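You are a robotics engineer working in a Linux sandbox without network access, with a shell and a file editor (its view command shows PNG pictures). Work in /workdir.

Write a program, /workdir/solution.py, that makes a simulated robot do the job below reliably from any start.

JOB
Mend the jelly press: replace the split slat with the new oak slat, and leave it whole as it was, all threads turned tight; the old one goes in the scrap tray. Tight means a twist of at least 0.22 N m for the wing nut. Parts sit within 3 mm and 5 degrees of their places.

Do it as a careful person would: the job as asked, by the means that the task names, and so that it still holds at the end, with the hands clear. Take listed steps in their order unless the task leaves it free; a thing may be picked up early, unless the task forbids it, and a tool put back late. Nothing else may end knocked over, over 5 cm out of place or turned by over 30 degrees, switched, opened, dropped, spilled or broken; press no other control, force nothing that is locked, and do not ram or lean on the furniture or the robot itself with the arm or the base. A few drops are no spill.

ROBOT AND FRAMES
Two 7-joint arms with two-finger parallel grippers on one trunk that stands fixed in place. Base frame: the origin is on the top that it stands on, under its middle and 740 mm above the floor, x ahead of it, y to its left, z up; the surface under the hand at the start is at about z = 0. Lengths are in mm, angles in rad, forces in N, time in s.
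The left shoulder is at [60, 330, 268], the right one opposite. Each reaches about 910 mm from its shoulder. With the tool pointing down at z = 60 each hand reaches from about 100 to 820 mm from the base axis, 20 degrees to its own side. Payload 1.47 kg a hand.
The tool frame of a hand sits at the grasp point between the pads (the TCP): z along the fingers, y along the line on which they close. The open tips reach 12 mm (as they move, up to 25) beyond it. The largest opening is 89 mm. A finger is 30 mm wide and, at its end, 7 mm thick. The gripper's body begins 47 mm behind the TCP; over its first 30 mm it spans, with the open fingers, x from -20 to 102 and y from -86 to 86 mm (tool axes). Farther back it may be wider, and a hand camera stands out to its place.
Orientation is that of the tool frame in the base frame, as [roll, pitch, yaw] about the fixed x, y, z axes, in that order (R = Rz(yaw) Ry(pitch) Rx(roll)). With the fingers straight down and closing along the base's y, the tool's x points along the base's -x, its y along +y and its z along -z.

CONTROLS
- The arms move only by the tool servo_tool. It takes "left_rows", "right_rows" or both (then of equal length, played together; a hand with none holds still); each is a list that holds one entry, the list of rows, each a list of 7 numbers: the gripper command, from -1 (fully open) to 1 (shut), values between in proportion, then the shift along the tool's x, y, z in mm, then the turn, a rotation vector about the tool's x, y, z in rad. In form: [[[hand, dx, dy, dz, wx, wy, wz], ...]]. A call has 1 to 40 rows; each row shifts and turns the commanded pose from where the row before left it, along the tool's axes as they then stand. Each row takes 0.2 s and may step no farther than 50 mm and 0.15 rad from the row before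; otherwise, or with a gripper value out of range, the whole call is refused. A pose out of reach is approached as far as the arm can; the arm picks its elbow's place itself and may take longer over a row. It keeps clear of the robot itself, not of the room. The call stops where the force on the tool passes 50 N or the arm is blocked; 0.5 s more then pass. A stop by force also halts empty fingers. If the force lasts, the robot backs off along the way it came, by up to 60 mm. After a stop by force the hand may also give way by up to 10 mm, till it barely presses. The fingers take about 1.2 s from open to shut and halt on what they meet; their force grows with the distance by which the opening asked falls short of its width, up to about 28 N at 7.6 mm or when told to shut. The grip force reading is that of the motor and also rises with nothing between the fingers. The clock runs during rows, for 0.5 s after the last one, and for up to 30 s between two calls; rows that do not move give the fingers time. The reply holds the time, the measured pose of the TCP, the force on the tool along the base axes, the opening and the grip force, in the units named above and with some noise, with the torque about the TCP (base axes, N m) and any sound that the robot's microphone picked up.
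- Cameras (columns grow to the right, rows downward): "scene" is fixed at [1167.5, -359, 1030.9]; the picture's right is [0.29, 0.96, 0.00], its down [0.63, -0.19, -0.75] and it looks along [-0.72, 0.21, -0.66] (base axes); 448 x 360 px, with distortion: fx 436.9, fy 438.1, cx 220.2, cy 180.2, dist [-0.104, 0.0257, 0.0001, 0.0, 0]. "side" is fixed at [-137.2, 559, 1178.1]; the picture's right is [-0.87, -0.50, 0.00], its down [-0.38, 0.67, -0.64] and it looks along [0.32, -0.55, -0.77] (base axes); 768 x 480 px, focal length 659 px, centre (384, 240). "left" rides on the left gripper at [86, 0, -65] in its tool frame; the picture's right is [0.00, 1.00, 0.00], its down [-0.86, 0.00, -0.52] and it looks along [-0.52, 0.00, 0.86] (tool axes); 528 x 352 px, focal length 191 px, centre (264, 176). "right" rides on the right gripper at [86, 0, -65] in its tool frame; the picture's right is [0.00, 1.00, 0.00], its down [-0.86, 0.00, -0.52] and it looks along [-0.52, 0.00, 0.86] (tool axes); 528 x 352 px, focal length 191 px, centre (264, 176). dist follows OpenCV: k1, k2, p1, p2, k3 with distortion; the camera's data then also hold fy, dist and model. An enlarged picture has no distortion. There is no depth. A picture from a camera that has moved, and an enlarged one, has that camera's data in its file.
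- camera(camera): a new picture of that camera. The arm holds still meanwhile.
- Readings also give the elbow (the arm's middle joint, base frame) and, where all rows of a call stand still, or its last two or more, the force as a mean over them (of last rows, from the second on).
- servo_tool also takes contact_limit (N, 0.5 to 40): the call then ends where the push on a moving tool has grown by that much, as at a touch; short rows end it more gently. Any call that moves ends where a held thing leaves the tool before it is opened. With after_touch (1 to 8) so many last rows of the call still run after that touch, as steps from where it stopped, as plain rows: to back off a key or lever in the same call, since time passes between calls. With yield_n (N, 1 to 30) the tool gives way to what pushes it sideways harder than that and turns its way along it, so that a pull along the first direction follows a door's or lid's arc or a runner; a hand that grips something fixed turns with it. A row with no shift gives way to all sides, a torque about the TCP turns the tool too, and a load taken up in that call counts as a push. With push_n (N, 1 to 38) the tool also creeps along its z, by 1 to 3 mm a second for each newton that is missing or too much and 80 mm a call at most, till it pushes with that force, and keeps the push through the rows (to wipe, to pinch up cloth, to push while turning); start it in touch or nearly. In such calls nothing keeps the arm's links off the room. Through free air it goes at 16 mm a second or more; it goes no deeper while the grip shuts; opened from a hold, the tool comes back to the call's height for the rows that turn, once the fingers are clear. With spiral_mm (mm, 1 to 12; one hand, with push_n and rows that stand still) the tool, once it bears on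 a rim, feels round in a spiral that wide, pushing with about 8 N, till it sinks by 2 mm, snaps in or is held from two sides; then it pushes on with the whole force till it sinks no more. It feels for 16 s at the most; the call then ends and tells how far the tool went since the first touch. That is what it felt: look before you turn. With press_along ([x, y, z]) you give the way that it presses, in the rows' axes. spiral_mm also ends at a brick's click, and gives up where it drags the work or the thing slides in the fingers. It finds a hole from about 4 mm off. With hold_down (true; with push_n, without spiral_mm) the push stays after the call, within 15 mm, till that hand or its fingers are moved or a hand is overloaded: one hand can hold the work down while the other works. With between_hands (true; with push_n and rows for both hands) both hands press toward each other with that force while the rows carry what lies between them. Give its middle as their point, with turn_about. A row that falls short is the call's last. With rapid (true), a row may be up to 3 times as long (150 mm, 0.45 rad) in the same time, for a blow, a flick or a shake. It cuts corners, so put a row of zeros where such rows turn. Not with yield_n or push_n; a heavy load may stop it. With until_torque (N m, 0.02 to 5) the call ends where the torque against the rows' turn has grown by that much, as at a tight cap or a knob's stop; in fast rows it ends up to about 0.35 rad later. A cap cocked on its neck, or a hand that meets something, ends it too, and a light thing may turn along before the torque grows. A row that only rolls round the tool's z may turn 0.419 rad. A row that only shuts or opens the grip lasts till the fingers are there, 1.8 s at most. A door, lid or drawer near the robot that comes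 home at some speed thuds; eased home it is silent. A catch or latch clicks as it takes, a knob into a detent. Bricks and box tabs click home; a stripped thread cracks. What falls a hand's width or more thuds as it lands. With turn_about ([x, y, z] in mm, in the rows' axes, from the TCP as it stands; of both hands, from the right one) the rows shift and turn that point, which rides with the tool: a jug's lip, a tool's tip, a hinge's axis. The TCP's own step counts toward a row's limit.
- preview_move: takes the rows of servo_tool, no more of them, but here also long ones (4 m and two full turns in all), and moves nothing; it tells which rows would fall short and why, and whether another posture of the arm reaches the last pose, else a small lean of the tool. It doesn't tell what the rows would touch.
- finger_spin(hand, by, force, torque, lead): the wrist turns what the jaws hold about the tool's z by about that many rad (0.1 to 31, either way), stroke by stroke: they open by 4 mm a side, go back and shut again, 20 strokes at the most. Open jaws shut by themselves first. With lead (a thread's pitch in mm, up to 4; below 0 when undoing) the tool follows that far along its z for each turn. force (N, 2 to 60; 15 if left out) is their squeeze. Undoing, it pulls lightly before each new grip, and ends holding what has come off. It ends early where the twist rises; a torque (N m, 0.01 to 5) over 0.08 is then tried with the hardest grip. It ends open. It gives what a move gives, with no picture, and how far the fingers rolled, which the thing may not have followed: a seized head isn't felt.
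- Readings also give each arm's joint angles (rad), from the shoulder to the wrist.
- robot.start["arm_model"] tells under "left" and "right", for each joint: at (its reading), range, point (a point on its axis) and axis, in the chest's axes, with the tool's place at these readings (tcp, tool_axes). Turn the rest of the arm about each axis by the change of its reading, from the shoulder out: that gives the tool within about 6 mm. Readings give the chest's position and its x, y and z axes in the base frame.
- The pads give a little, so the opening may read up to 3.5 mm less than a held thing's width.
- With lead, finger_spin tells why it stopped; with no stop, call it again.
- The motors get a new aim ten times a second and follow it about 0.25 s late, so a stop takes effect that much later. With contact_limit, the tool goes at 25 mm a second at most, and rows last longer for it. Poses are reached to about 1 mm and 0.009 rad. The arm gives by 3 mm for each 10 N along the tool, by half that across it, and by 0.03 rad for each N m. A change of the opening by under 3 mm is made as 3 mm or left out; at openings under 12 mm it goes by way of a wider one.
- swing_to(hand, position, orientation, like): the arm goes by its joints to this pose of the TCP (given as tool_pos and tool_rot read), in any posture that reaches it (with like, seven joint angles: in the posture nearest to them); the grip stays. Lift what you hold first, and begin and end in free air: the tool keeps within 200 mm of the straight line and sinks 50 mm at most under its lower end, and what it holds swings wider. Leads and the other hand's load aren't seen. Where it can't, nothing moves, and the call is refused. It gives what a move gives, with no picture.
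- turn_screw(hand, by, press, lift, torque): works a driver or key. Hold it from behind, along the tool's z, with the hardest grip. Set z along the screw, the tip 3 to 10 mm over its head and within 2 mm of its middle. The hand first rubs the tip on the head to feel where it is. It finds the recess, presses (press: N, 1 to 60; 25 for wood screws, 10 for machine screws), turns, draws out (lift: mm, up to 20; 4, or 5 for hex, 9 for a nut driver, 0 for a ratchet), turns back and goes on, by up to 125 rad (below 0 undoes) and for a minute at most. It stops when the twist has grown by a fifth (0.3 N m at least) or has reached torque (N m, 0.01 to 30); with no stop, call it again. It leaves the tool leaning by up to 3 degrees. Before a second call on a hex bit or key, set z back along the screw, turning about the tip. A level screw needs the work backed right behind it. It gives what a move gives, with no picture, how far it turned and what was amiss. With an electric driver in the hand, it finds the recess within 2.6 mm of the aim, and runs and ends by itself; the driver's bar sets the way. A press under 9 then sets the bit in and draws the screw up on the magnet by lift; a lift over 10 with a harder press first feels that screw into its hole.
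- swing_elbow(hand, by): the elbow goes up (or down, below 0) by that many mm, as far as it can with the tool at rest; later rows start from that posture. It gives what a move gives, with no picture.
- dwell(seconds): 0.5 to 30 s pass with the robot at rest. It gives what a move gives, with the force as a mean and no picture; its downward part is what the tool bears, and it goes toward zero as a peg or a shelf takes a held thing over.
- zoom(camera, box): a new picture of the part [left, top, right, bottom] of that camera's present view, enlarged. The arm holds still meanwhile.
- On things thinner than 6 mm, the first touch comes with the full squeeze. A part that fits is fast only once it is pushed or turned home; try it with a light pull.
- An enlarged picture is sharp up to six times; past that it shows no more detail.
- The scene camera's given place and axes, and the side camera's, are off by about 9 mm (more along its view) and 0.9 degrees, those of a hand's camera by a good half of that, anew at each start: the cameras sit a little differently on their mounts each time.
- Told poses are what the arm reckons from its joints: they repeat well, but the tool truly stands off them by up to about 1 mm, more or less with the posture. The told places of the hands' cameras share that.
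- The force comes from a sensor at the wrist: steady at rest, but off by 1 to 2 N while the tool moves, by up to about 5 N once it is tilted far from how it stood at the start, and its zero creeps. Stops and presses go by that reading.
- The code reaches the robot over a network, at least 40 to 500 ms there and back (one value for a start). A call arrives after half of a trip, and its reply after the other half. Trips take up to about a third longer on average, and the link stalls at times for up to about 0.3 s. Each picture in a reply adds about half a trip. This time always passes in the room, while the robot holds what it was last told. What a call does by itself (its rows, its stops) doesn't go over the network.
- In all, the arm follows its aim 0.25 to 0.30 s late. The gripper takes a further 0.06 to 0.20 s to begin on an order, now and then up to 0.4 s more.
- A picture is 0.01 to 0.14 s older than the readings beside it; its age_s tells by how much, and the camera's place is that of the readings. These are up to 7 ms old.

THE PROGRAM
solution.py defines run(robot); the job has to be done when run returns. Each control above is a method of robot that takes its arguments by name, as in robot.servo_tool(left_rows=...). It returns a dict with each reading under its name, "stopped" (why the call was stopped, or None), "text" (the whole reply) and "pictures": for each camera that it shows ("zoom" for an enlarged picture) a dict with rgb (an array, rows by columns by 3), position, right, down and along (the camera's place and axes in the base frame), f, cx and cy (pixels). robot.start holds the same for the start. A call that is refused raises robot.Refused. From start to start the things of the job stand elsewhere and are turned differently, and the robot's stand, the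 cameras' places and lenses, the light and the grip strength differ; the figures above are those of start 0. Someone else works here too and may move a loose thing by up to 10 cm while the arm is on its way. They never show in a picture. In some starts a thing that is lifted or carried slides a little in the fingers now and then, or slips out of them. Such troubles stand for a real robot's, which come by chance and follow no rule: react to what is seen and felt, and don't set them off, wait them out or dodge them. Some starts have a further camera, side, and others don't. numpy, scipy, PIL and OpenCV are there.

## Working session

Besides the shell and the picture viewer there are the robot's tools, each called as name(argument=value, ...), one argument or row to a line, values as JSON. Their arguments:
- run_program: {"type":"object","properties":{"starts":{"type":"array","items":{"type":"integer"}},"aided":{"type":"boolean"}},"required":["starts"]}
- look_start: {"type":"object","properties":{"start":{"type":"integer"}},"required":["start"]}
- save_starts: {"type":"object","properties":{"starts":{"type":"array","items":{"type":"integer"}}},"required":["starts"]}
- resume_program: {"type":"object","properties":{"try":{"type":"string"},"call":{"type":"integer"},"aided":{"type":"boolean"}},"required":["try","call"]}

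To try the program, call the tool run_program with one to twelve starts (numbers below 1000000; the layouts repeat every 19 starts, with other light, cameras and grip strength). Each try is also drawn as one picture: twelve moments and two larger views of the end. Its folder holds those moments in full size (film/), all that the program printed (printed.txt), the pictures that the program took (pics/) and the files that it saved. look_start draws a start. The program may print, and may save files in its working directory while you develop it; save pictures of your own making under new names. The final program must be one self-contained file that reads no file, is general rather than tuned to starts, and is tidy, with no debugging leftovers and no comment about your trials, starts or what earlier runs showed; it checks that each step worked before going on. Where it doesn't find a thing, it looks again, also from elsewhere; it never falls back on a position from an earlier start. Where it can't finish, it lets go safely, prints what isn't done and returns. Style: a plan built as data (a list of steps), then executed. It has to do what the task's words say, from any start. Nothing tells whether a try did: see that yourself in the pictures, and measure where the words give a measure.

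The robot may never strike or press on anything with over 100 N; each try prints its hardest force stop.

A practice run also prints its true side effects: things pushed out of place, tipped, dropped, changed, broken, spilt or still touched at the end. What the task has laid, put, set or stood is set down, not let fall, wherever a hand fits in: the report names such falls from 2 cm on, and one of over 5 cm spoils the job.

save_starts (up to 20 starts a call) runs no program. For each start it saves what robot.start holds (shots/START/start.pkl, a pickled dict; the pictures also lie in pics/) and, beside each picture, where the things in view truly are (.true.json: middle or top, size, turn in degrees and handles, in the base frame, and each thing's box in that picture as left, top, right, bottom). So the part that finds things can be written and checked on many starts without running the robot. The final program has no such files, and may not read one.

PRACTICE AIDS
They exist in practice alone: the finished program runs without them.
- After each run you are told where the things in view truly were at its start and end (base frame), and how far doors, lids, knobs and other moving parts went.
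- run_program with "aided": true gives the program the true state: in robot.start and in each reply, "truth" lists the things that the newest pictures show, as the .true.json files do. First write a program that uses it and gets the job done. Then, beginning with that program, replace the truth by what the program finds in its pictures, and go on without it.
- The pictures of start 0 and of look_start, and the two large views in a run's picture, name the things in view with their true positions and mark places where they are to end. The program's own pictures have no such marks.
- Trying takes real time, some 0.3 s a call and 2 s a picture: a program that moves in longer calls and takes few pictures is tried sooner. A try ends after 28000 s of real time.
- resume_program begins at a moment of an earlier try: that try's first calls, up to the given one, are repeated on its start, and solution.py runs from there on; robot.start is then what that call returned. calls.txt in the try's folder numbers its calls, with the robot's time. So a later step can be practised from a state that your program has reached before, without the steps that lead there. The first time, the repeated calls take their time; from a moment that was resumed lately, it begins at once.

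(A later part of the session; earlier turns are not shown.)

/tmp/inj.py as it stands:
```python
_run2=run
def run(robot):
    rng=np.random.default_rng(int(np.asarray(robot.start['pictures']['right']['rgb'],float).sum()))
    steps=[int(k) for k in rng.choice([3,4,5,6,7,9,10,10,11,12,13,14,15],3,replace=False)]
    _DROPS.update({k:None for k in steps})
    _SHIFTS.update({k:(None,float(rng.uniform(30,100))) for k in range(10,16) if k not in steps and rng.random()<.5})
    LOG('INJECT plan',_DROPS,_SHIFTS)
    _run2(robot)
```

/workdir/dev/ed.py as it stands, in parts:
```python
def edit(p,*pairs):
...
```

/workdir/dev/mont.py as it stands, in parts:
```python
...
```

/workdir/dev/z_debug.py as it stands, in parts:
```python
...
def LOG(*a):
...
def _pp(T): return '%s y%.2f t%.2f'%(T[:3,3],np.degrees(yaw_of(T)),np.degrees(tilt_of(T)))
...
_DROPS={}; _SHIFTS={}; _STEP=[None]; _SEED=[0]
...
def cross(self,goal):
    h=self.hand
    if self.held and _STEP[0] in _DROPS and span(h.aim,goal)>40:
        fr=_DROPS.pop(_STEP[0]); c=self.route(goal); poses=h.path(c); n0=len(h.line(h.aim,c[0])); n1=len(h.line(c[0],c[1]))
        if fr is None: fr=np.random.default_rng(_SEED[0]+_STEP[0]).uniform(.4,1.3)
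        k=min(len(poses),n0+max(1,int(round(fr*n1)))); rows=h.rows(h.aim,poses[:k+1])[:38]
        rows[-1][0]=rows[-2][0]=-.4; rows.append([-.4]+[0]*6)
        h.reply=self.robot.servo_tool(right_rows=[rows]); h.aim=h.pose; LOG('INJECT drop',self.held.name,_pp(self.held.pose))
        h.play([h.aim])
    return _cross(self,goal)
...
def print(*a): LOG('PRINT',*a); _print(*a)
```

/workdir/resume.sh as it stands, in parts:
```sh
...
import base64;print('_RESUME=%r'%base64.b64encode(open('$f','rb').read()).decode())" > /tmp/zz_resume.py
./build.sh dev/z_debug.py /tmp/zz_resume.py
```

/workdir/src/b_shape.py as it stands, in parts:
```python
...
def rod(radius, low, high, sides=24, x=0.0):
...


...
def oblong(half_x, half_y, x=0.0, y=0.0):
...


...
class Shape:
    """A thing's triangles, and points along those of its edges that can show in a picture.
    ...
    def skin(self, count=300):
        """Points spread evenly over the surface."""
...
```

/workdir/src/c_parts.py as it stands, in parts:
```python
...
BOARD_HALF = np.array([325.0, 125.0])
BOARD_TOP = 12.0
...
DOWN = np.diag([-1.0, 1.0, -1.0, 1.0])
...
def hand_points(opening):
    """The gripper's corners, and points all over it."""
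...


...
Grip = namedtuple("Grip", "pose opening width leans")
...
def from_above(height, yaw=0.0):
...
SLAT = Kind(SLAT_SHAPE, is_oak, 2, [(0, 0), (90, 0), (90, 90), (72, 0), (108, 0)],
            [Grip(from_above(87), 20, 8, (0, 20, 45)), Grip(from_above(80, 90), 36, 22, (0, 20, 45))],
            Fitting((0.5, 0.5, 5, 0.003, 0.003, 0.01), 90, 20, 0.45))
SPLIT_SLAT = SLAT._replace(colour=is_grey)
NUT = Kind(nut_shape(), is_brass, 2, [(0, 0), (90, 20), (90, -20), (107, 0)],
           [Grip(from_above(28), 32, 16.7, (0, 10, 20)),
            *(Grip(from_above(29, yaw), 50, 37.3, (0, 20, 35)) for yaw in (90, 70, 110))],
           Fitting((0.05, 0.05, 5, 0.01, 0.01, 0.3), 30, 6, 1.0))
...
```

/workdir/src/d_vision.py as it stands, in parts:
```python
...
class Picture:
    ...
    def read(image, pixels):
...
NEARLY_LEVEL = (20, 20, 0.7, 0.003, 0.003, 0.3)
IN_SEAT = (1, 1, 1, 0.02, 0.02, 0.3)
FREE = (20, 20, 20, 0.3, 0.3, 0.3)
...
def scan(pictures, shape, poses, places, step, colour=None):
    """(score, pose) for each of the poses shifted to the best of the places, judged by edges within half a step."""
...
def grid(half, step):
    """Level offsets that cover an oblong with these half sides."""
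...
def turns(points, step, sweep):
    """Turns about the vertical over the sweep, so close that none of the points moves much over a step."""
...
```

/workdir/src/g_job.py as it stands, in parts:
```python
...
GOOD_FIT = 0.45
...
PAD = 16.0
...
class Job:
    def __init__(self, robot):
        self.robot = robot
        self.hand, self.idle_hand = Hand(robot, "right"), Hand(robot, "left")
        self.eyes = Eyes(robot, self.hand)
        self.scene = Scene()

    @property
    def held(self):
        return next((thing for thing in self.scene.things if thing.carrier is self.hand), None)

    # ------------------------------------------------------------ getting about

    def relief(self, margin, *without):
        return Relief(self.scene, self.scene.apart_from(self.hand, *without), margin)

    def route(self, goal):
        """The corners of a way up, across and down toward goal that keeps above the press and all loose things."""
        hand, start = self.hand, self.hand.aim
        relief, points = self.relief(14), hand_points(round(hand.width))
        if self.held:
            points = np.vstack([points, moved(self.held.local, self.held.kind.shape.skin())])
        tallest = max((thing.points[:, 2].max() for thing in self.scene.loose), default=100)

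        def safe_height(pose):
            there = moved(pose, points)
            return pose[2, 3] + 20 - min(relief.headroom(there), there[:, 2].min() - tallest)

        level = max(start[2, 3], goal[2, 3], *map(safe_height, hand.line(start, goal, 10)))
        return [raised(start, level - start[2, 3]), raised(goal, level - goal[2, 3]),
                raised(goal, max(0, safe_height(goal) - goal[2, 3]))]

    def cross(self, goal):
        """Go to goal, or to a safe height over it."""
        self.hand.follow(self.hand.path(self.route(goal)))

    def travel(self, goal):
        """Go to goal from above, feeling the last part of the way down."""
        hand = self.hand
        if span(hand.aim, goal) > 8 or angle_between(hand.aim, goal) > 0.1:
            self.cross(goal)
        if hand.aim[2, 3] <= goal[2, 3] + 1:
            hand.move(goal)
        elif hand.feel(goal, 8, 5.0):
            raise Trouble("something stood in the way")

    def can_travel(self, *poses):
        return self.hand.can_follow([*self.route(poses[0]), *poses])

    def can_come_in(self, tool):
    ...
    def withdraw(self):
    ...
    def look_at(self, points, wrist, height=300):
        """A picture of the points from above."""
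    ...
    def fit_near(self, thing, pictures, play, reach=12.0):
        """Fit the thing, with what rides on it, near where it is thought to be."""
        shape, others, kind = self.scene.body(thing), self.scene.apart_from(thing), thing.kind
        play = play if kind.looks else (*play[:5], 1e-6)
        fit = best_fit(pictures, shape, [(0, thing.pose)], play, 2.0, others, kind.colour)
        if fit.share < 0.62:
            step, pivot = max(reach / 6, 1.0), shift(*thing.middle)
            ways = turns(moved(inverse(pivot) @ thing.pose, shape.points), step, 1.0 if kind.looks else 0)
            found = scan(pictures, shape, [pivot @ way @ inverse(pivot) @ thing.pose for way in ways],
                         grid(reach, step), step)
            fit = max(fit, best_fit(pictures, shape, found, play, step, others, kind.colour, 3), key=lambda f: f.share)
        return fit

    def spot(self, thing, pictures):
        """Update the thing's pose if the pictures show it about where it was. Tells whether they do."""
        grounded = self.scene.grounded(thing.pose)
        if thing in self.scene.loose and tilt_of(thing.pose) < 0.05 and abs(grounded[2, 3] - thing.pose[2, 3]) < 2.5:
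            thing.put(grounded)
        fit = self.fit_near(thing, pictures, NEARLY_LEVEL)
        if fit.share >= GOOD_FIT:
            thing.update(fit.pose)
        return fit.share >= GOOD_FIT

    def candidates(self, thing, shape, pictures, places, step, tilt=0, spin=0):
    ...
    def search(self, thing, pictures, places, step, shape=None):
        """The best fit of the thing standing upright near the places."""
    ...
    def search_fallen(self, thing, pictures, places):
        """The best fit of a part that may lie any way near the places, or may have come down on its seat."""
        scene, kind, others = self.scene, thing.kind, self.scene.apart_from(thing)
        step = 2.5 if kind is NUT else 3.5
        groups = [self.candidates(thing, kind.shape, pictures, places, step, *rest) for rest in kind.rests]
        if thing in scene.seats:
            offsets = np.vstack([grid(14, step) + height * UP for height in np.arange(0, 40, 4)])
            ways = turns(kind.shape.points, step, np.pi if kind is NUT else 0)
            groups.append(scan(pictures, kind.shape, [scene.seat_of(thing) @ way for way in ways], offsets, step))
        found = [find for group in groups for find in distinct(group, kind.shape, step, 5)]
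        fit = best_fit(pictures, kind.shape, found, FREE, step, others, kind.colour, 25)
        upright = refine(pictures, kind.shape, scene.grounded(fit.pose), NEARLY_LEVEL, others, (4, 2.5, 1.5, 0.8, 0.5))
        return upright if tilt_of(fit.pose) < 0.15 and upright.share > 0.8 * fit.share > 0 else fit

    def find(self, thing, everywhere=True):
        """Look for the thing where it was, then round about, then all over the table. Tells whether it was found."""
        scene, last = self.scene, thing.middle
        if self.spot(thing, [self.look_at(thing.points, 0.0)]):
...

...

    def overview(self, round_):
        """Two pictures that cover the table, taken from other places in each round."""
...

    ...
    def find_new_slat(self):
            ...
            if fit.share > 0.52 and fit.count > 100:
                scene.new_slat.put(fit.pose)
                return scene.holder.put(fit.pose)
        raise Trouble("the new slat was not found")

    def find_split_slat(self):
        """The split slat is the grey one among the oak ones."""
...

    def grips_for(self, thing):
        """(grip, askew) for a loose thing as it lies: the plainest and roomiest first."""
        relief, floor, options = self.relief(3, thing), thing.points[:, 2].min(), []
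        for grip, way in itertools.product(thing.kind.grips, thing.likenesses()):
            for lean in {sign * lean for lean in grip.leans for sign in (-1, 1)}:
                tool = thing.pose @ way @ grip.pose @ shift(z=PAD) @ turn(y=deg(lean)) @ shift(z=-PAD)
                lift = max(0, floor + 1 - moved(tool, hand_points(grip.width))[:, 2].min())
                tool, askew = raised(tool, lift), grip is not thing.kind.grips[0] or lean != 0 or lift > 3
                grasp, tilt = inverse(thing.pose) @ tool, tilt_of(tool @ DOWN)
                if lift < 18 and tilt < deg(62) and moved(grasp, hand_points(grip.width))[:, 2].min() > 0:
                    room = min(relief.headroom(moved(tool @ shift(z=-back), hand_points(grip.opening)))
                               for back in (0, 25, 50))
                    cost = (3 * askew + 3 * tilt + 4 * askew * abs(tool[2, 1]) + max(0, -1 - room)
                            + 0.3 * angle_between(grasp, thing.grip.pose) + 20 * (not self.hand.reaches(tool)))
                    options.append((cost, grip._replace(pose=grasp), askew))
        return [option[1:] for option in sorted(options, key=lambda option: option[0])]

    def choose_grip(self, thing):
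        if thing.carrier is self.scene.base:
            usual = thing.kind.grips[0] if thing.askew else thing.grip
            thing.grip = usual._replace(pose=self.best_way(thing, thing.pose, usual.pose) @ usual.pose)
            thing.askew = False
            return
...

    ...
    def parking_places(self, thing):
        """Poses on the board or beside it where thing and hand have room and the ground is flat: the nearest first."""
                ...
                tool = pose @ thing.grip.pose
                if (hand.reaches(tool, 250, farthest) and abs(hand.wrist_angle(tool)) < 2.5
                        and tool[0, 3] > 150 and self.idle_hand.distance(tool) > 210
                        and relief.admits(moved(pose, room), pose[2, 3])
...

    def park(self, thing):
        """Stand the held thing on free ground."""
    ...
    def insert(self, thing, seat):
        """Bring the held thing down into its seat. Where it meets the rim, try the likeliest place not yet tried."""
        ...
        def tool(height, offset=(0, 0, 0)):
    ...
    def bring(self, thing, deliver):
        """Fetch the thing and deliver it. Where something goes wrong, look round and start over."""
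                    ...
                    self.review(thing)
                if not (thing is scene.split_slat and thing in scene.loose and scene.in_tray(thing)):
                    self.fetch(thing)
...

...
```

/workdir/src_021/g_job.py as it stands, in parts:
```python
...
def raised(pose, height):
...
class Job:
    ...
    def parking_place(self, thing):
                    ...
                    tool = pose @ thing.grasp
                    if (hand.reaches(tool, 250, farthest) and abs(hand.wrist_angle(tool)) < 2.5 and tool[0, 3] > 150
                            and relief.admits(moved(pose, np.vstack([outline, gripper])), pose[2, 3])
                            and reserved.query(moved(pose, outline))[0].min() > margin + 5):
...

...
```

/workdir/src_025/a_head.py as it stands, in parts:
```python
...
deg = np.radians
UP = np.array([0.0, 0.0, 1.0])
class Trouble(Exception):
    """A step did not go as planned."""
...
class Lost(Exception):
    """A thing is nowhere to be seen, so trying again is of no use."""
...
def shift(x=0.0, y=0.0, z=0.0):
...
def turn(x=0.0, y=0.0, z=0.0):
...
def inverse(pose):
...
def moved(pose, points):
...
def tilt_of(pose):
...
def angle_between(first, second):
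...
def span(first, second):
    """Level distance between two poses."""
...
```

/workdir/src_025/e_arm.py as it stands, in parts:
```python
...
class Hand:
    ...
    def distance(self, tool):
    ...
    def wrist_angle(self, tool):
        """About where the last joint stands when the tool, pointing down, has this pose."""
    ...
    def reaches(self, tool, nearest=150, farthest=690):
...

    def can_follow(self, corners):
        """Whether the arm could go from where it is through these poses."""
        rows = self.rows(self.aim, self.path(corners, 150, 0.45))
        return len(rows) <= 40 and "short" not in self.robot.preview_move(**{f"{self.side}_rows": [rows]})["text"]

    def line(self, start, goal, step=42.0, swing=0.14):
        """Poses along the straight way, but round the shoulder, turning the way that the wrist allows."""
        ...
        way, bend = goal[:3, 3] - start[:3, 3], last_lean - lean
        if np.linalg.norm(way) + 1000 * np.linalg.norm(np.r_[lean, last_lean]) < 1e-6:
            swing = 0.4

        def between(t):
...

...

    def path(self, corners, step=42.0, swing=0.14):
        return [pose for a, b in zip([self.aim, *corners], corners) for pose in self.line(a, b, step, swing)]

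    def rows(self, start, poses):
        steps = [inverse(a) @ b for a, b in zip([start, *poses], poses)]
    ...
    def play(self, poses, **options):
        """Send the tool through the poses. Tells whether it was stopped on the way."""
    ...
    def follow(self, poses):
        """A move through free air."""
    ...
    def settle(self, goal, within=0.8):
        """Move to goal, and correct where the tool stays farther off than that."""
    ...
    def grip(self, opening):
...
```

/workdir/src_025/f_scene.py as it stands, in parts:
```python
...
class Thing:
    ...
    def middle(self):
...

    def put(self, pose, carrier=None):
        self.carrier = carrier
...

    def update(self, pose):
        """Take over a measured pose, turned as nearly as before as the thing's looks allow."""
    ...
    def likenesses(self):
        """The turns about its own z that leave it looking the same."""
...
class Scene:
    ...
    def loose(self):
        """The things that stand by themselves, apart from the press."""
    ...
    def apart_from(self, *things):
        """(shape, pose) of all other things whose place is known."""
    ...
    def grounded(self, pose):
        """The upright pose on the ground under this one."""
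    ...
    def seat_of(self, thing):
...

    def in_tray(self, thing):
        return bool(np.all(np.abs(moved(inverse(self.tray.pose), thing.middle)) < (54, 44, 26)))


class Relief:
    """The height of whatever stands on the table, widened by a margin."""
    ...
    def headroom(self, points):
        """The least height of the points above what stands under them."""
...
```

```bash
cd /workdir && cat > dev/fitstat2.py <<'E'
import re,glob,sys,collections,numpy as np
D=collections.defaultdict(list)
for f in sum((glob.glob(f'/workdir/runs/{r}_*/log.txt') for r in sys.argv[1:]),[]):
    L=open(f).read().split('\n'); last={}
    for l in L:
        m=re.match(r'\s*(\d+) FIT (\w+) (.*?) ?(\d\.\d\d)/(-?\d\.\d\d) (\d+)',l)
        if m:
            k=(m[1],m[2],m[3].replace('first ','').replace('second ','')); v=(float(m[4]),float(m[5]),int(m[6]))
            last[k]=max(last.get(k,v),v)
    for k,v in last.items():
        if v[0]>=.45: D[k[1:]].append(v)
for k,v in sorted(D.items()):
    v=np.array(v); print('%-32s n%3d share min %.2f med %.2f | weakest'%(' '.join(k),len(v),v[:,0].min(),np.median(v[:,0])),np.sort(v[:,1])[:5],'med %.2f'%np.median(v[:,1]),'| count',np.sort(v[:,2])[:3].astype(int))
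E
python dev/fitstat2.py 027; for s in 42 44 48; do echo == $s; grep -A40 "INJECT drop" runs/027_start$s/log.txt | grep "FIT\|NOW\|INJECT\|PRINT" | sed 's/  */ /g' | cut -c1-120 | tail -9; done
```

```text
calibrate                        n 31 share min 0.49 med 0.62 | weakest [0.37 0.4  0.46 0.47 0.51] med 0.58 | count [595 599 600]
fit_near collar                  n 30 share min 0.83 med 0.90 | weakest [0.79 0.83 0.85 0.86 0.86] med 0.87 | count [298 305 305]
fit_near hoop                    n 28 share min 0.86 med 0.89 | weakest [0.8  0.81 0.82 0.82 0.82] med 0.84 | count [190 190 191]
fit_near new slat                n 29 share min 0.46 med 0.82 | weakest [0.   0.26 0.26 0.29 0.33] med 0.76 | count [32 42 56]
fit_near press                   n 41 share min 0.52 med 0.66 | weakest [0.49 0.49 0.5  0.57 0.6 ] med 0.64 | count [452 481 526]
fit_near scrap tray              n 32 share min 0.57 med 0.66 | weakest [0.52 0.53 0.53 0.54 0.55] med 0.62 | count [299 310 312]
fit_near slat holder             n 28 share min 0.76 med 0.81 | weakest [0.65 0.68 0.68 0.7  0.71] med 0.76 | count [85 85 98]
fit_near split slat              n 25 share min 0.54 med 0.69 | weakest [0.16 0.17 0.18 0.19 0.23] med 0.31 | count [96 96 96]
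fit_near wing nut                n 79 share min 0.45 med 0.79 | weakest [0.39 0.39 0.53 0.62 0.63] med 0.72 | count [ 66 139 143]
fit_near yoke                    n 31 share min 0.62 med 0.75 | weakest [0.57 0.63 0.64 0.65 0.65] med 0.70 | count [376 377 411]
measure_held collar              n  8 share min 0.64 med 0.87 | weakest [0.58 0.82 0.83 0.84 0.85] med 0.84 | count [154 170 193]
measure_held hoop                n  6 share min 0.87 med 0.89 | weakest [0.83 0.83 0.84 0.85 0.86] med 0.84 | count [156 158 158]
measure_held new slat            n  3 share min 0.77 med 0.80 | weakest [0.46 0.71 0.78] med 0.71 | count [104 112 134]
measure_held split slat          n  4 share min 0.67 med 0.73 | weakest [0.56 0.65 0.75 0.78] med 0.70 | count [ 88 103 109]
measure_held wing nut            n 15 share min 0.63 med 0.79 | weakest [0.51 0.65 0.68 0.71 0.72] med 0.74 | count [119 121 122]
measure_held yoke                n  7 share min 0.62 med 0.66 | weakest [0.5  0.54 0.55 0.58 0.62] med 0.58 | count [444 447 448]
search new slat                  n  8 share min 0.56 med 0.62 | weakest [0.46 0.48 0.5  0.51 0.55] med 0.53 | count [137 137 154]
search press                     n  3 share min 0.45 med 0.49 | weakest [0.41 0.42 0.48] med 0.42 | count [1431 1458 1561]
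search scrap tray                n  8 share min 0.60 med 0.69 | weakest [0.56 0.56 0.57 0.61 0.63] med 0.62 | count [120 153 157]
search_fallen collar             n  3 share min 0.48 med 0.79 | weakest [0.4  0.75 0.77] med 0.75 | count [ 46 486 548]
search_fallen hoop               n  4 share min 0.81 med 0.84 | weakest [0.76 0.76 0.82 0.85] med 0.79 | count [422 432 432]
search_fallen new slat           n  2 share min 0.72 med 0.76 | weakest [0.58 0.68] med 0.63 | count [154 251]
search_fallen split slat         n  6 share min 0.58 med 0.73 | weakest [0.29 0.37 0.45 0.5  0.55] med 0.47 | count [196 203 209]
search_fallen wing nut           n  6 share min 0.45 med 0.54 | weakest [0.13 0.29 0.45 0.47 0.49] med 0.46 | count [103 192 209]
search_fallen yoke               n  1 share min 0.74 med 0.74 | weakest [0.64] med 0.64 | count [877]
survey                           n  9 share min 0.46 med 0.69 | weakest [0.17 0.28 0.43 0.44 0.44] med 0.44 | count [215 292 294]
== 42
 240 FIT search press 0.44/0.40 1507 [354.45 57.03 12. ] y50.79 t0.00 d [-0.11 -0.87 -0. ] 1.9s
 244 FIT search press 0.29/0.24 1489 [352.91 59.34 12. ] y54.31 t0.00 d [-1.65 1.44 -0. ] 2.5s
 248 FIT search press 0.00/0.00 0 [0. 0. 0.] y0.00 t0.00 d [-354.56 -57.9 -12. ] 3.4s
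 252 FIT search press 0.00/0.00 0 [0. 0. 0.] y0.00 t0.00 d [-354.56 -57.9 -12. ] 1.4s
 256 FIT search press 0.00/0.00 0 [0. 0. 0.] y0.00 t0.00 d [-354.56 -57.9 -12. ] 2.1s
 260 FIT search press 0.00/0.00 0 [0. 0. 0.] y0.00 t0.00 d [-354.56 -57.9 -12. ] 4.6s
 264 FIT search press 0.00/0.00 0 [0. 0. 0.] y0.00 t0.00 d [-354.56 -57.9 -12. ] 0.0s
 268 FIT search press 0.00/0.00 0 [0. 0. 0.] y0.00 t0.00 d [-354.56 -57.9 -12. ] 0.0s
 272 FIT search press 0.00/0.00 0 [0. 0. 0.] y0.00 t0.00 d [-354.56 -57.9 -12. ] 3.4s
== 44
== 48
 491 FIT search_fallen collar 0.43/0.38 111 [239.49 -89.55 23.3 ] y-58.94 t15.79 d [ 9.63 -9.42 11.3 ] 1.6s
 495 NOW filling collar [224.0, -82.0, 129.0] -53.0 16
 495 FIT search_fallen collar 0.37/0.33 631 [222.6 -80.25 109.15] y-64.10 t0.81 d [-7.26 -0.12 97.15] 2.0s
 499 NOW filling collar [224.0, -82.0, 129.0] -53.0 16
 499 FIT search_fallen collar 0.37/0.34 499 [226.29 -80.03 110.81] y-70.44 t0.80 d [-3.58 0.11 98.81] 1.9s
 503 NOW filling collar [224.0, -82.0, 129.0] -53.0 16
 503 FIT search_fallen collar 0.37/0.34 448 [226.6 -78.89 109.88] y-63.70 t0.64 d [-3.27 1.24 97.88] 1.7s
 507 NOW filling collar [224.0, -82.0, 129.0] -53.0 16
 507 FIT search_fallen collar 0.38/0.31 341 [224. -81.33 110.47] y-60.14 t5.13 d [-5.86 -1.2 98.47] 1.8s
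```

```bash
cd /workdir && python - <<'E'
import sys,re; sys.path.insert(0,'dev')
from ed import edit
s=open('src/g_job.py').read()
def between(a,b): return s[s.index(a):s.index(b)]
edit('g_job.py',
(between('    def route(self, goal):','    def travel(self'),'''    def route(self, goal):
        """Poses along a low way to a safe height over goal, above the press and wherever loose things may have got to."""
        scene, hand = self.scene, self.hand
        relief = Relief(scene, scene.apart_from(hand) + [thing.range for thing in scene.loose], 14)
        points = hand_points(round(hand.width))
        if self.held:
            points = np.vstack([points, moved(self.held.local, self.held.kind.shape.skin())])
        way = [hand.aim, *hand.line(hand.aim, goal, 10, 0.045)]
        needed = np.array([pose[2, 3] + max(0, 20 - relief.headroom(moved(pose, points))) for pose in way])
        apart = np.abs(np.arange(len(way))[:, None] - np.arange(len(way)))
        levels = (needed - 10 * np.maximum(apart - 3, 0)).max(1)
        way = [raised(pose, level - pose[2, 3]) for pose, level in zip(way, levels)]
        end = raised(goal, needed[-1] - goal[2, 3])
        return [*hand.line(hand.aim, way[0]), *way[3:-1:3], way[-1], *hand.line(way[-1], end)]

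    def cross(self, goal):
        self.hand.follow(self.route(goal))

'''),
('''        return self.hand.can_follow([*self.route(poses[0]), *poses])
''','''        way = self.route(poses[0])
        for pose in poses:
            way += self.hand.line(way[-1], pose)
        return self.hand.can_follow(way)
'''),
('''        grounded = self.scene.grounded(thing.pose)
        if thing in self.scene.loose and tilt_of(thing.pose) < 0.05 and abs(grounded[2, 3] - thing.pose[2, 3]) < 2.5:
            thing.put(grounded)
        fit = self.fit_near(thing, pictures, NEARLY_LEVEL)
''','''        grounded = self.scene.grounded(thing.pose)
        if thing in self.scene.loose and tilt_of(thing.pose) < 0.05 and abs(grounded[2, 3] - thing.pose[2, 3]) < 2.5:
            thing.put(grounded)
        fit = self.fit_near(thing, pictures, NEARLY_LEVEL if tilt_of(thing.pose) < 0.05 else LYING)
'''),
('''        play = play if kind.looks else (*play[:5], 1e-6)
''','''        play = play if kind.looks else (*play[:5], 1e-6)
'''),
('''            offsets = np.vstack([grid(14, step) + height * UP for height in np.arange(0, 40, 4)])
            ways = turns(kind.shape.points, step, np.pi if kind is NUT else 0)
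            groups.append(scan(pictures, kind.shape, [scene.seat_of(thing) @ way for way in ways], offsets, step))
''','''            offsets = np.vstack([grid(24, step) + height * UP for height in np.arange(0, 40, 4)])
            spins = turns(kind.shape.points, step, np.pi if kind is NUT else 0.3 * bool(kind.looks))
            poses = [scene.seat_of(thing) @ shift(*kind.shape.middle) @ turn(*tilt) @ spin @ shift(*-kind.shape.middle)
                     for tilt in grid(0.3, 0.15) for spin in spins]
            groups.append(scan(pictures, kind.shape, poses, offsets, step, kind.colour))
'''),
(between('    def find(self, thing','    def overview('),'''    def sightings(self, thing, everywhere):
        """Fits of the thing where it was, then round about, then all over the table."""
        scene, last = self.scene, thing.middle
        yield self.fit_near(thing, [self.look_at(thing.points, 0.0)], NEARLY_LEVEL)
        areas = sorted(moved(scene.board.pose, grid(BOARD_HALF + 50, 250)), key=lambda area: np.linalg.norm(area - last))
        for round_, area in enumerate([last, last, *areas * everywhere]):
            places, corners = (np.c_[area[:2] + oblong(half, half), np.full(4, BOARD_TOP)] for half in (60, 120))
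            pictures = [self.look_at(corners, wrist) for wrist in ((-1.6, 1.5) if round_ % 2 else (0.0, -2.6))]
            if thing.kind.grips:
                yield self.search_fallen(thing, pictures, places)
            else:
                yield self.search(thing, pictures, places, 3 if thing is scene.holder else 6)

    def find(self, thing, everywhere=True):
        """Look for the thing, and tell whether it was found."""
        scene = self.scene
        for fit in self.sightings(thing, everywhere):
            if fit.share > GOOD_FIT and fit.weakest > (0.25 if thing is scene.split_slat else 0.37) and fit.count > 80:
                thing.update(fit.pose)
                thing.put(thing.pose, scene.carrier_under(thing))
                return True
        return False

    def require(self, thing):
        if not self.find(thing):
            raise Lost(f"the {thing.name} was not found")

    def review(self, thing):
        """After a mishap, back off and see anew where everything is."""
        scene = self.scene
        if not self.held:
            self.hand.grip(thing.grip.opening)
        self.withdraw()
        if thing.carrier is None:
            self.require(thing)
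        self.require(scene.base)
        if thing.carrier is scene.base:
            self.require(thing)
        for other in scene.loose:
            if other is not thing:
                self.find(other, everywhere=False)

'''),
('''            slat.put(fit.pose)
        if fit.share <= GOOD_FIT or not scene.in_tray(slat):
            raise Trouble(f"the {slat.name} was not seen in the tray")
''','''            slat.put(fit.pose)
            slat.put(fit.pose, scene.carrier_under(slat))
        if slat.carrier is not scene.tray:
            raise Trouble(f"the {slat.name} was not seen in the tray")
'''),
('if not (thing is scene.split_slat and thing in scene.loose and scene.in_tray(thing)):','if thing.carrier is not scene.tray:'),
('''                if (hand.reaches(tool, 250, farthest) and abs''','''                if (hand.reaches(tool, 250, farthest) and hand.reaches(tool @ shift(z=-280), 200) and abs'''),
('abs(hand.wrist_angle(tool)) < 2.5\n                        and tool[0, 3] > 150','\n                        abs(hand.wrist_angle(tool)) < 2.5 and tool[0, 3] > 150'),
)
edit('g_job.py',('shift(z=-280), 200) and \n                        abs','shift(z=-280), 200)\n                        and abs'),
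('''            slat.put(fit.pose)
            slat.put(fit.pose, scene.carrier_under(slat))
''','''            scene.settle(slat, fit.pose)
'''),
('''                thing.update(fit.pose)
                thing.put(thing.pose, scene.carrier_under(thing))
''','''                scene.settle(thing, fit.pose)
'''))
edit('f_scene.py',
('''    def in_tray(self, thing):
        return bool(np.all(np.abs(moved(inverse(self.tray.pose), thing.middle)) < (54, 44, 26)))
''','''    def settle(self, thing, pose):
        """Take over the pose in which a thing was found, and with it whether it is seated, scrapped or loose."""
        thing.update(pose)
        carrier = None
        if thing in self.seats and span(pose, self.seat_of(thing)) < 3 and tilt_of(pose) < 0.1:
            carrier = self.base
        if thing is self.split_slat and np.all(np.abs(moved(inverse(self.tray.pose), thing.middle)) < (54, 44, 26)):
            carrier = self.tray
        thing.put(thing.pose, carrier)
'''),
('''    def put(self, pose, carrier=None):''','''    @property
    def range(self):
        """(shape, pose) of the room that the thing may take up if somebody has moved it."""
        radius = np.linalg.norm((self.points - self.middle)[:, :2], axis=1).max()
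        return Shape([], [rod(radius + 100, 0, self.points[:, 2].max())]), shift(*self.middle[:2])

    def put(self, pose, carrier=None):'''))
edit('e_arm.py',
('''    def can_follow(self, corners):
        """Whether the arm could go from where it is through these poses."""
        rows = self.rows(self.aim, self.path(corners, 150, 0.45))
        return len(rows) <= 40 and "short" not in self.robot.preview_move(**{f"{self.side}_rows": [rows]})["text"]
''','''    def can_follow(self, poses):
        """Whether the arm could go from where it is through these poses."""
        rows = self.rows(self.aim, poses[::-(len(poses) // 40 + 1)][::-1])
        return "short" not in self.robot.preview_move(**{f"{self.side}_rows": [rows]})["text"]
'''),
('''        if np.linalg.norm(way) + 1000 * np.linalg.norm(np.r_[lean, last_lean]) < 1e-6:
            swing = 0.4
''',''),
('''    def path(self, corners, step=42.0, swing=0.14):
        return [pose for a, b in zip([self.aim, *corners], corners) for pose in self.line(a, b, step, swing)]

''',''))
edit('d_vision.py',('IN_SEAT =','LYING = (20, 20, 2, 0.05, 0.05, 0.3)\nIN_SEAT ='))
edit('c_parts.py',('[Grip(from_above(87), 20, 8, (0, 20, 45)), Grip(from_above(80, 90), 36, 22, (0, 20, 45))]','[Grip(from_above(87), 20, 8, (0, 20, 45, 60, 70)), Grip(from_above(80, 90), 36, 22, (0, 20, 45, 60, 70))]'))
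s=open('dev/z_debug.py').read()
a=s.index("        fr=_DROPS.pop"); b=s.index("        rows[-1][0]")
s=s[:a]+"""        fr=_DROPS.pop(_STEP[0]); poses=self.route(goal)
        if fr is None: fr=np.random.default_rng(_SEED[0]+_STEP[0]+_N[0]).uniform(.1,1.)
        k=min(len(poses),max(1,int(round(fr*len(poses))))); rows=h.rows(h.aim,poses[:k+1])[:38]
"""+s[b:]
open('dev/z_debug.py','w').write(s)
E
./build.sh dev/z_debug.py; sed -n '/def parking_places/,/def park(/p' src/g_job.py | tail -14; grep -n "in_tray\|\.path(" src/*.py; python dev/t5.py | tail -5
```

```text
            for _, k, j in options:
                if not open_ground[k]:
                    continue
                pose = standing(*places[k], yaw + j * np.pi / 6)
                tool = pose @ thing.grip.pose
                if (hand.reaches(tool, 250, farthest) and hand.reaches(tool @ shift(z=-280), 200)
                        and abs(hand.wrist_angle(tool)) < 2.5 and tool[0, 3] > 150 and self.idle_hand.distance(tool) > 210
                        and relief.admits(moved(pose, room), pose[2, 3])
                        and kept.query(moved(pose, outline))[0].min() > gap
                        and all(span(pose, other) > 40 or angle_between(pose, other) > 1 for other in offered)):
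                    offered.append(pose)
                    yield pose

    def park(self, thing):Traceback (most recent call last):
  File "/workdir/dev/t5.py", line 27, in <module>
    job.choose_grip(th); job.hand.aim=th.pose@th.grip.pose
    ~~~~~~~~~~~~~~~^^^^
  File "/workdir/src/g_job.py", line 314, in choose_grip
    thing.grip = usual._replace(pose=self.best_way(thing, thing.pose, usual.pose) @ usual.pose)
                                     ~~~~~~~~~~~~~^^^^^^^^^^^^^^^^^^^^^^^^^^^^^^^
  File "/workdir/src/g_job.py", line 292, in best_way
    return next((way for way in ways[:12] if self.can_come_in(pose @ way @ grasp)), ways[0])
  File "/workdir/src/g_job.py", line 292, in <genexpr>
    return next((way for way in ways[:12] if self.can_come_in(pose @ way @ grasp)), ways[0])
                                             ~~~~~~~~~~~~~~~~^^^^^^^^^^^^^^^^^^^^
  File "/workdir/src/g_job.py", line 61, in can_come_in
    return self.can_travel(tool @ shift(z=-60), tool)
           ~~~~~~~~~~~~~~~^^^^^^^^^^^^^^^^^^^^^^^^^^^
  File "/workdir/src/g_job.py", line 58, in can_travel
    return self.hand.can_follow(way)
           ~~~~~~~~~~~~~~~~~~~~^^^^^
  File "/workdir/src/e_arm.py", line 71, in can_follow
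    return "short" not in self.robot.preview_move(**{f"{self.side}_rows": [rows]})["text"]
                          ^^^^^^^^^^^^^^^^^^^^^^^
AttributeError: 'R' object has no attribute 'preview_move'
```

```bash
cd /workdir && grep -h "search_fallen .* wing nut\|NOW wing" runs/027_start{40,45,47}/log.txt | grep -v " 0.00/" | sed 's/  */ /g' | cut -c1-130 | head -30; python dev/mont.py pics/a.png 2 1.3 0 $(for s in 40 45; do n=$(grep "search_fallen .* wing nut 0.[5-9]" runs/027_start$s/log.txt | head -1 | awk '{printf "%04d",$1}'); echo runs/027_start$s/fit_${n}_0.jpg runs/027_start$s/fit_${n}_1.jpg; done)
```

```text
 219 NOW wing nut [260.0, 172.0, 23.0] 64.0 0
 219 NOW wing nut [63.0, 255.0, 8.0] 10.0 95
 219 FIT search_fallen second wing nut 0.31/0.26 320 [ 84.4 272. 9.7] y34.46 t117.97 d [-137.27 139.1 -2.3 ] 1.6s
 223 NOW wing nut [260.0, 172.0, 23.0] 64.0 0
 223 NOW wing nut [63.0, 255.0, 8.0] 10.0 95
 227 NOW wing nut [260.0, 172.0, 23.0] 64.0 0
 227 NOW wing nut [63.0, 255.0, 8.0] 10.0 95
 231 NOW wing nut [260.0, 172.0, 23.0] 64.0 0
 231 NOW wing nut [63.0, 255.0, 8.0] 10.0 95
 231 FIT search_fallen second wing nut 0.46/0.13 103 [356.63 -64.31 20.99] y-108.11 t92.53 d [ 134.97 -197.21 8.99] 2.5s
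 235 NOW wing nut [260.0, 172.0, 23.0] 64.0 0
 235 NOW wing nut [63.0, 255.0, 8.0] 10.0 95
 235 FIT search_fallen second wing nut 0.56/0.45 192 [ 63.95 268.79 5.25] y2.93 t85.33 d [-157.72 135.89 -6.75] 2.1s
 278 NOW wing nut [260.0, 172.0, 23.0] 64.0 0
 278 NOW wing nut [63.0, 255.0, 8.0] 10.0 95
 278 FIT search_fallen second wing nut 0.55/0.49 210 [ 63.41 268.08 8.8 ] y11.06 t82.78 d [3.1 1.36 3.18] 2.7s
 295 NOW wing nut [260.0, 172.0, 23.0] 64.0 0
 295 NOW wing nut [63.0, 255.0, 8.0] 10.0 95
 295 FIT search_fallen second wing nut 0.53/0.47 214 [ 63.29 267.36 11.31] y14.23 t88.16 d [-0.11 -0.72 2.52] 6.1s
 724 NOW wing nut [168.0, 168.0, 8.0] 134.0 95
 724 NOW wing nut [390.0, 4.0, 202.0] -77.0 0
 724 FIT search_fallen first wing nut 0.28/0.13 313 [176.63 167.97 12.16] y43.02 t106.60 d [-136.78 32.36 0.16] 2.1s
 728 NOW wing nut [168.0, 168.0, 8.0] 134.0 95
 728 NOW wing nut [390.0, 4.0, 202.0] -77.0 0
 728 FIT search_fallen first wing nut 0.25/0.20 338 [181.1 145.8 12.96] y155.74 t101.49 d [-132.31 10.2 0.96] 2.5s
 732 NOW wing nut [168.0, 168.0, 8.0] 134.0 95
 732 NOW wing nut [390.0, 4.0, 202.0] -77.0 0
 736 NOW wing nut [168.0, 168.0, 8.0] 134.0 95
 736 NOW wing nut [390.0, 4.0, 202.0] -77.0 0
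 740 NOW wing nut [168.0, 168.0, 8.0] 134.0 95
```

View /workdir/pics/a.png

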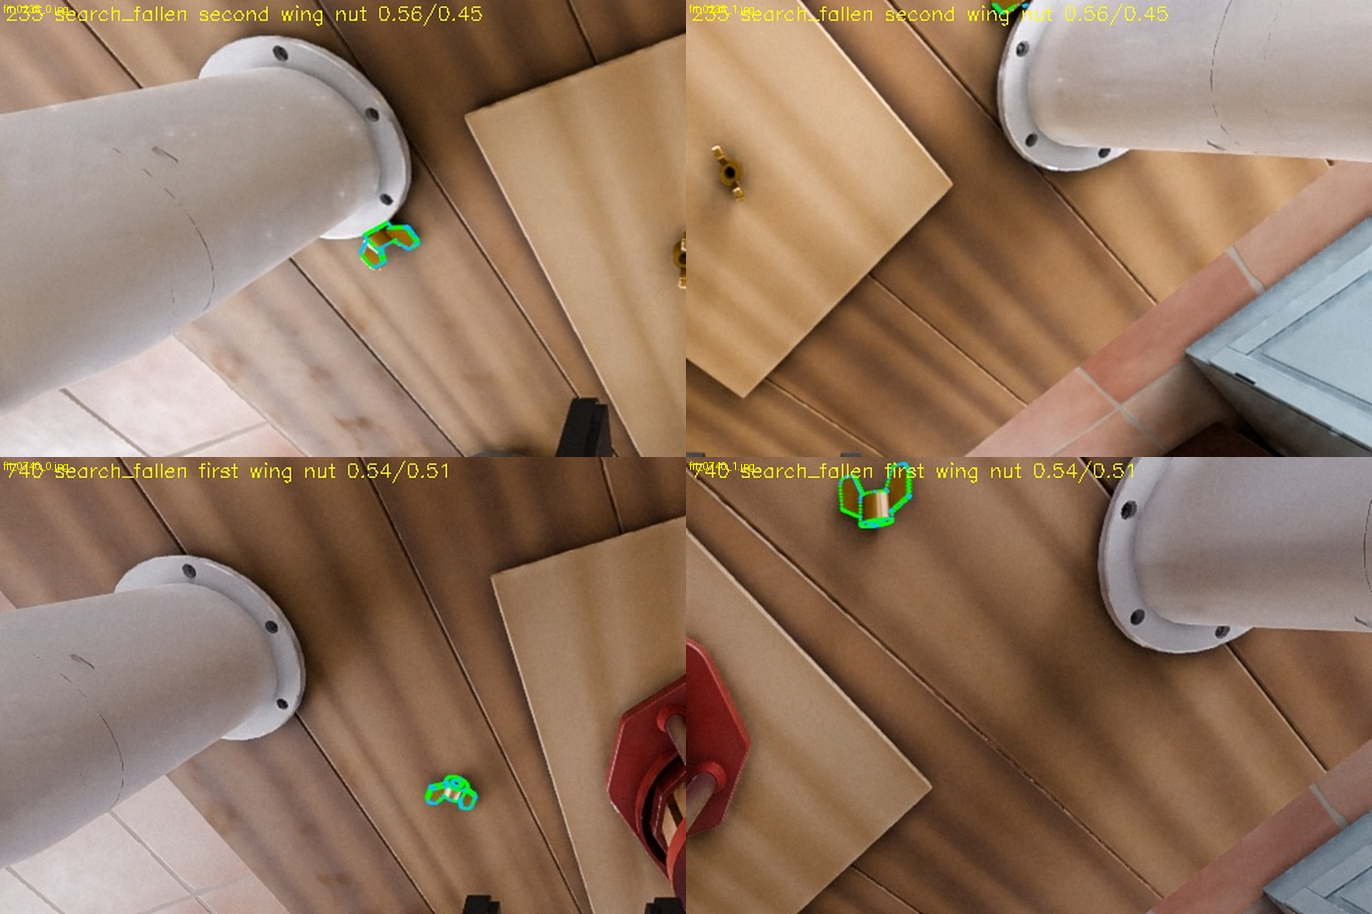

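```bash
cd /workdir && python - <<'E'
import sys,re; sys.path.insert(0,'dev')
from ed import edit
s=open('src/g_job.py').read()
def between(a,b): return s[s.index(a):s.index(b)]
edit('g_job.py',(between('    def grips_for(self','    def choose_grip('),'''    def grips_for(self, thing):
        """(grip, askew) for a loose thing as it lies: the plainest and roomiest first."""
        relief, floor, options = self.relief(3, thing), thing.points[:, 2].min(), []
        for grip, way in itertools.product(thing.kind.grips, thing.likenesses()):
            fingers = hand_points(grip.width)
            for lean in {sign * lean for lean in grip.leans for sign in (-1, 1)}:
                # The hand has to stay above the ground now, and also when it stands the thing up.
                grasp = way @ grip.pose @ shift(z=PAD) @ turn(y=deg(lean)) @ shift(z=-PAD)
                rise = max(0, 1 - moved(grasp, fingers)[:, 2].min())
                tool = thing.pose @ raised(grasp, rise)
                lift = max(0, floor + 1 - moved(tool, fingers)[:, 2].min())
                tool, tilt = raised(tool, lift), tilt_of(tool @ DOWN)
                if rise < 9 and lift < 18 and tilt < deg(62):
                    askew, grasp = grip is not thing.kind.grips[0] or lean != 0 or lift > 3, inverse(thing.pose) @ tool
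                    room = min(relief.headroom(moved(tool @ shift(z=-back), hand_points(grip.opening)))
                               for back in (0, 25, 50))
                    cost = (3 * askew + tilt + 2 * abs(deg(lean)) + 4 * askew * abs(tool[2, 1]) + max(0, -1 - room)
                            + 0.3 * angle_between(grasp, thing.grip.pose) + 20 * (not self.hand.reaches(tool)))
                    options.append((cost, grip._replace(pose=grasp), askew))
        return [option[1:] for option in sorted(options, key=lambda option: option[0])]

'''),
('''                        and abs(hand.wrist_angle(tool)) < 2.5 and tool[0, 3] > 150 and self.idle_hand.distance(tool) > 210
''','''                        and abs(hand.wrist_angle(tool)) < 2.5
                        and tool[0, 3] > 150 and self.idle_hand.distance(tool) > 210
'''))
edit('c_parts.py',('50, 37.3, (0, 20, 35))','50, 37.3, (0, 20, 37, 65))'),('[(0, 0), (90, 20), (90, -20), (107, 0)]','[(0, 0), (95, 18), (95, -18), (107, 0)]'))
E
sed -n 1,14p dev/t5.py | cut -c1-200
cat > dev/h_drop.py <<'E'
_plan0=_plan
def _plan(job):
    sc=job.scene; steps=_plan0(job); rng=np.random.default_rng(int(np.asarray(job.robot.start['pictures']['right']['rgb'],float).sum()))
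    what=_WHAT[int(rng.integers(len(_WHAT)))]; th={'nut':sc.nuts[1],'slat':sc.new_slat,'yoke':sc.yoke,'collar':sc.collar,'hoop':sc.hoop}[what]
    LOG('HARNESS',what)
    pre={'nut':steps[:3]+steps[4:5],'slat':steps[:3],'yoke':steps[:6],'collar':steps[:7],'hoop':steps[:8]}[what]
    def trial():
        todo=[1]
        def deliver(t):
            if todo and not t.askew:
                todo.pop(); h=job.hand
                P=[p for p in itertools.islice(job.parking_places(t),120) if 200<p[0,3]<420 and -330<p[1,3]<120] or [t.pose]
                p=P[int(rng.integers(len(P)))]; a=rng.uniform(0,6.28)
                tool=raised(p,rng.uniform(*_H))@inverse(t.local); tool=shift(*tool[:3,3])@turn(_TILT*np.cos(a),_TILT*np.sin(a),0)@shift(*-tool[:3,3])@tool
                job.travel(tool); h.reply=job.robot.servo_tool(right_rows=[[[-.6]+[0]*6]]); LOG('INJECT drop',t.name,_pp(t.pose)); h.play([h.aim])
            job.park(t)
        job.bring(th,deliver); LOG('RECOVERED')
    return pre+[('trial %d'%k,trial) for k in range(_TRIALS)]
E
echo "_WHAT=['nut','slat']; _H=(50,90); _TILT=.45; _TRIALS=6" > /tmp/inj.py; ./build.sh dev/z_debug.py dev/h_drop.py /tmp/inj.py
```

```text
exec(open('/workdir/dev/lib.py').read())
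import sys
class R:
    Refused=Exception
def layout(s):
    f=f'/workdir/dev/lay_{s}.pkl'
    st=pickle.load(open(f'/workdir/shots/{s}/start.pkl','rb')); r=R(); r.start=st; job=Job(r); sc=job.scene
    if not os.path.exists(f):
        T={}
        for g in glob.glob(f'shots/{s}/**/*.true.json',recursive=True):
            d=json.load(open(g)); d=d if isinstance(d,list) else d.get('things',d)
            for t in d:
                if 'centre' in t and (t['name']!='oak slat' or t['centre'][2]<60): T[t['name']]=t
        P=[Picture(st['pictures'][c],np.eye(4)) for c in ('scene','side','right') if c in st['pictures']]
```

```bash
cd /workdir && sed -i 's/^    Refused=Exception/    Refused=Exception\n    def preview_move(s,**k): return {"text":"ok"}/' dev/t5.py && timeout 560 python dev/t5.py | tail -22 | cut -c1-200
```

```text
0 [(96, 591), (109, 369), (136, 504), (178, 256), (521, 257)] tray options (2, [False, False, False, False, True, False]) 4.7s
1 [(124, 438), (100, 266), (130, 358), (183, 526), (453, 329)] tray options (3, [False, False, False, False, True, True]) 4.3s
2 [(93, 565), (113, 357), (150, 495), (432, 260), (475, 264)] tray options (5, [False, False, False, False, False, False]) 3.3s
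3 [(268, 320), (97, 381), (148, 327), (499, 255), (202, 623)] tray options (4, [False, False, False, False, True, True]) 4.4s
4 [(193, 458), (109, 291), (136, 550), (166, 317), (527, 283)] tray options (7, [False, False, False, False, False, False]) 2.9s
5 [(271, 333), (150, 333), (150, 500), (178, 596), (177, 470)] tray options (3, [False, False, False, False, False, False]) 3.5s
6 [(120, 453), (104, 322), (162, 472), (196, 459), (390, 251)] tray options (6, [False, False, False, False, True, False]) 3.2s
7 [(173, 501), (105, 374), (149, 375), (179, 586), (530, 346)] tray options (7, [False, False, False, False, False, True]) 4.1s
8 [(211, 442), (202, 476), (184, 325), (406, 316), (448, 257)] tray options (4, [False, False, False, False, False, False]) 5.7s
9 [(199, 469), (147, 265), (177, 340), (511, 250), (582, 252)] tray options (4, [False, False, False, False, False, True]) 6.4s
10 [(160, 483), (103, 329), (128, 419), (169, 444), (317, 570)] tray options (7, [False, False, False, False, True, False]) 2.8s
11 [(128, 447), (169, 252), (164, 309), (181, 512), (208, 580)] tray options (6, [False, False, False, False, False, False]) 3.4s
12 [(97, 565), (99, 430), (160, 572), (183, 282), (501, 264)] tray options (6, [False, False, False, False, False, False]) 4.1s
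13 [(164, 481), (124, 500), (157, 432), (180, 293), (595, 257)] tray options (4, [False, False, False, False, False, True]) 2.9s
14 [(99, 596), (104, 290), (166, 580), (451, 258), (517, 256)] tray options (5, [False, False, False, False, False, False]) 4.4s
15 [(158, 548), (103, 344), (127, 429), (236, 271), (599, 267)] tray options (4, [False, False, False, False, False, True]) 3.8s
16 [(108, 486), (219, 286), (145, 409), (178, 557), (210, 267)] tray options (3, [False, False, False, False, True, False]) 3.6s
17 [(210, 456), (98, 330), (160, 390), (569, 256), (629, 252)] tray options (5, [False, False, False, False, True, True]) 4.8s
18 [(168, 525), (147, 315), (133, 518), (161, 467), (217, 271)] tray options (7, [False, False, False, False, True, False]) 3.8s
```

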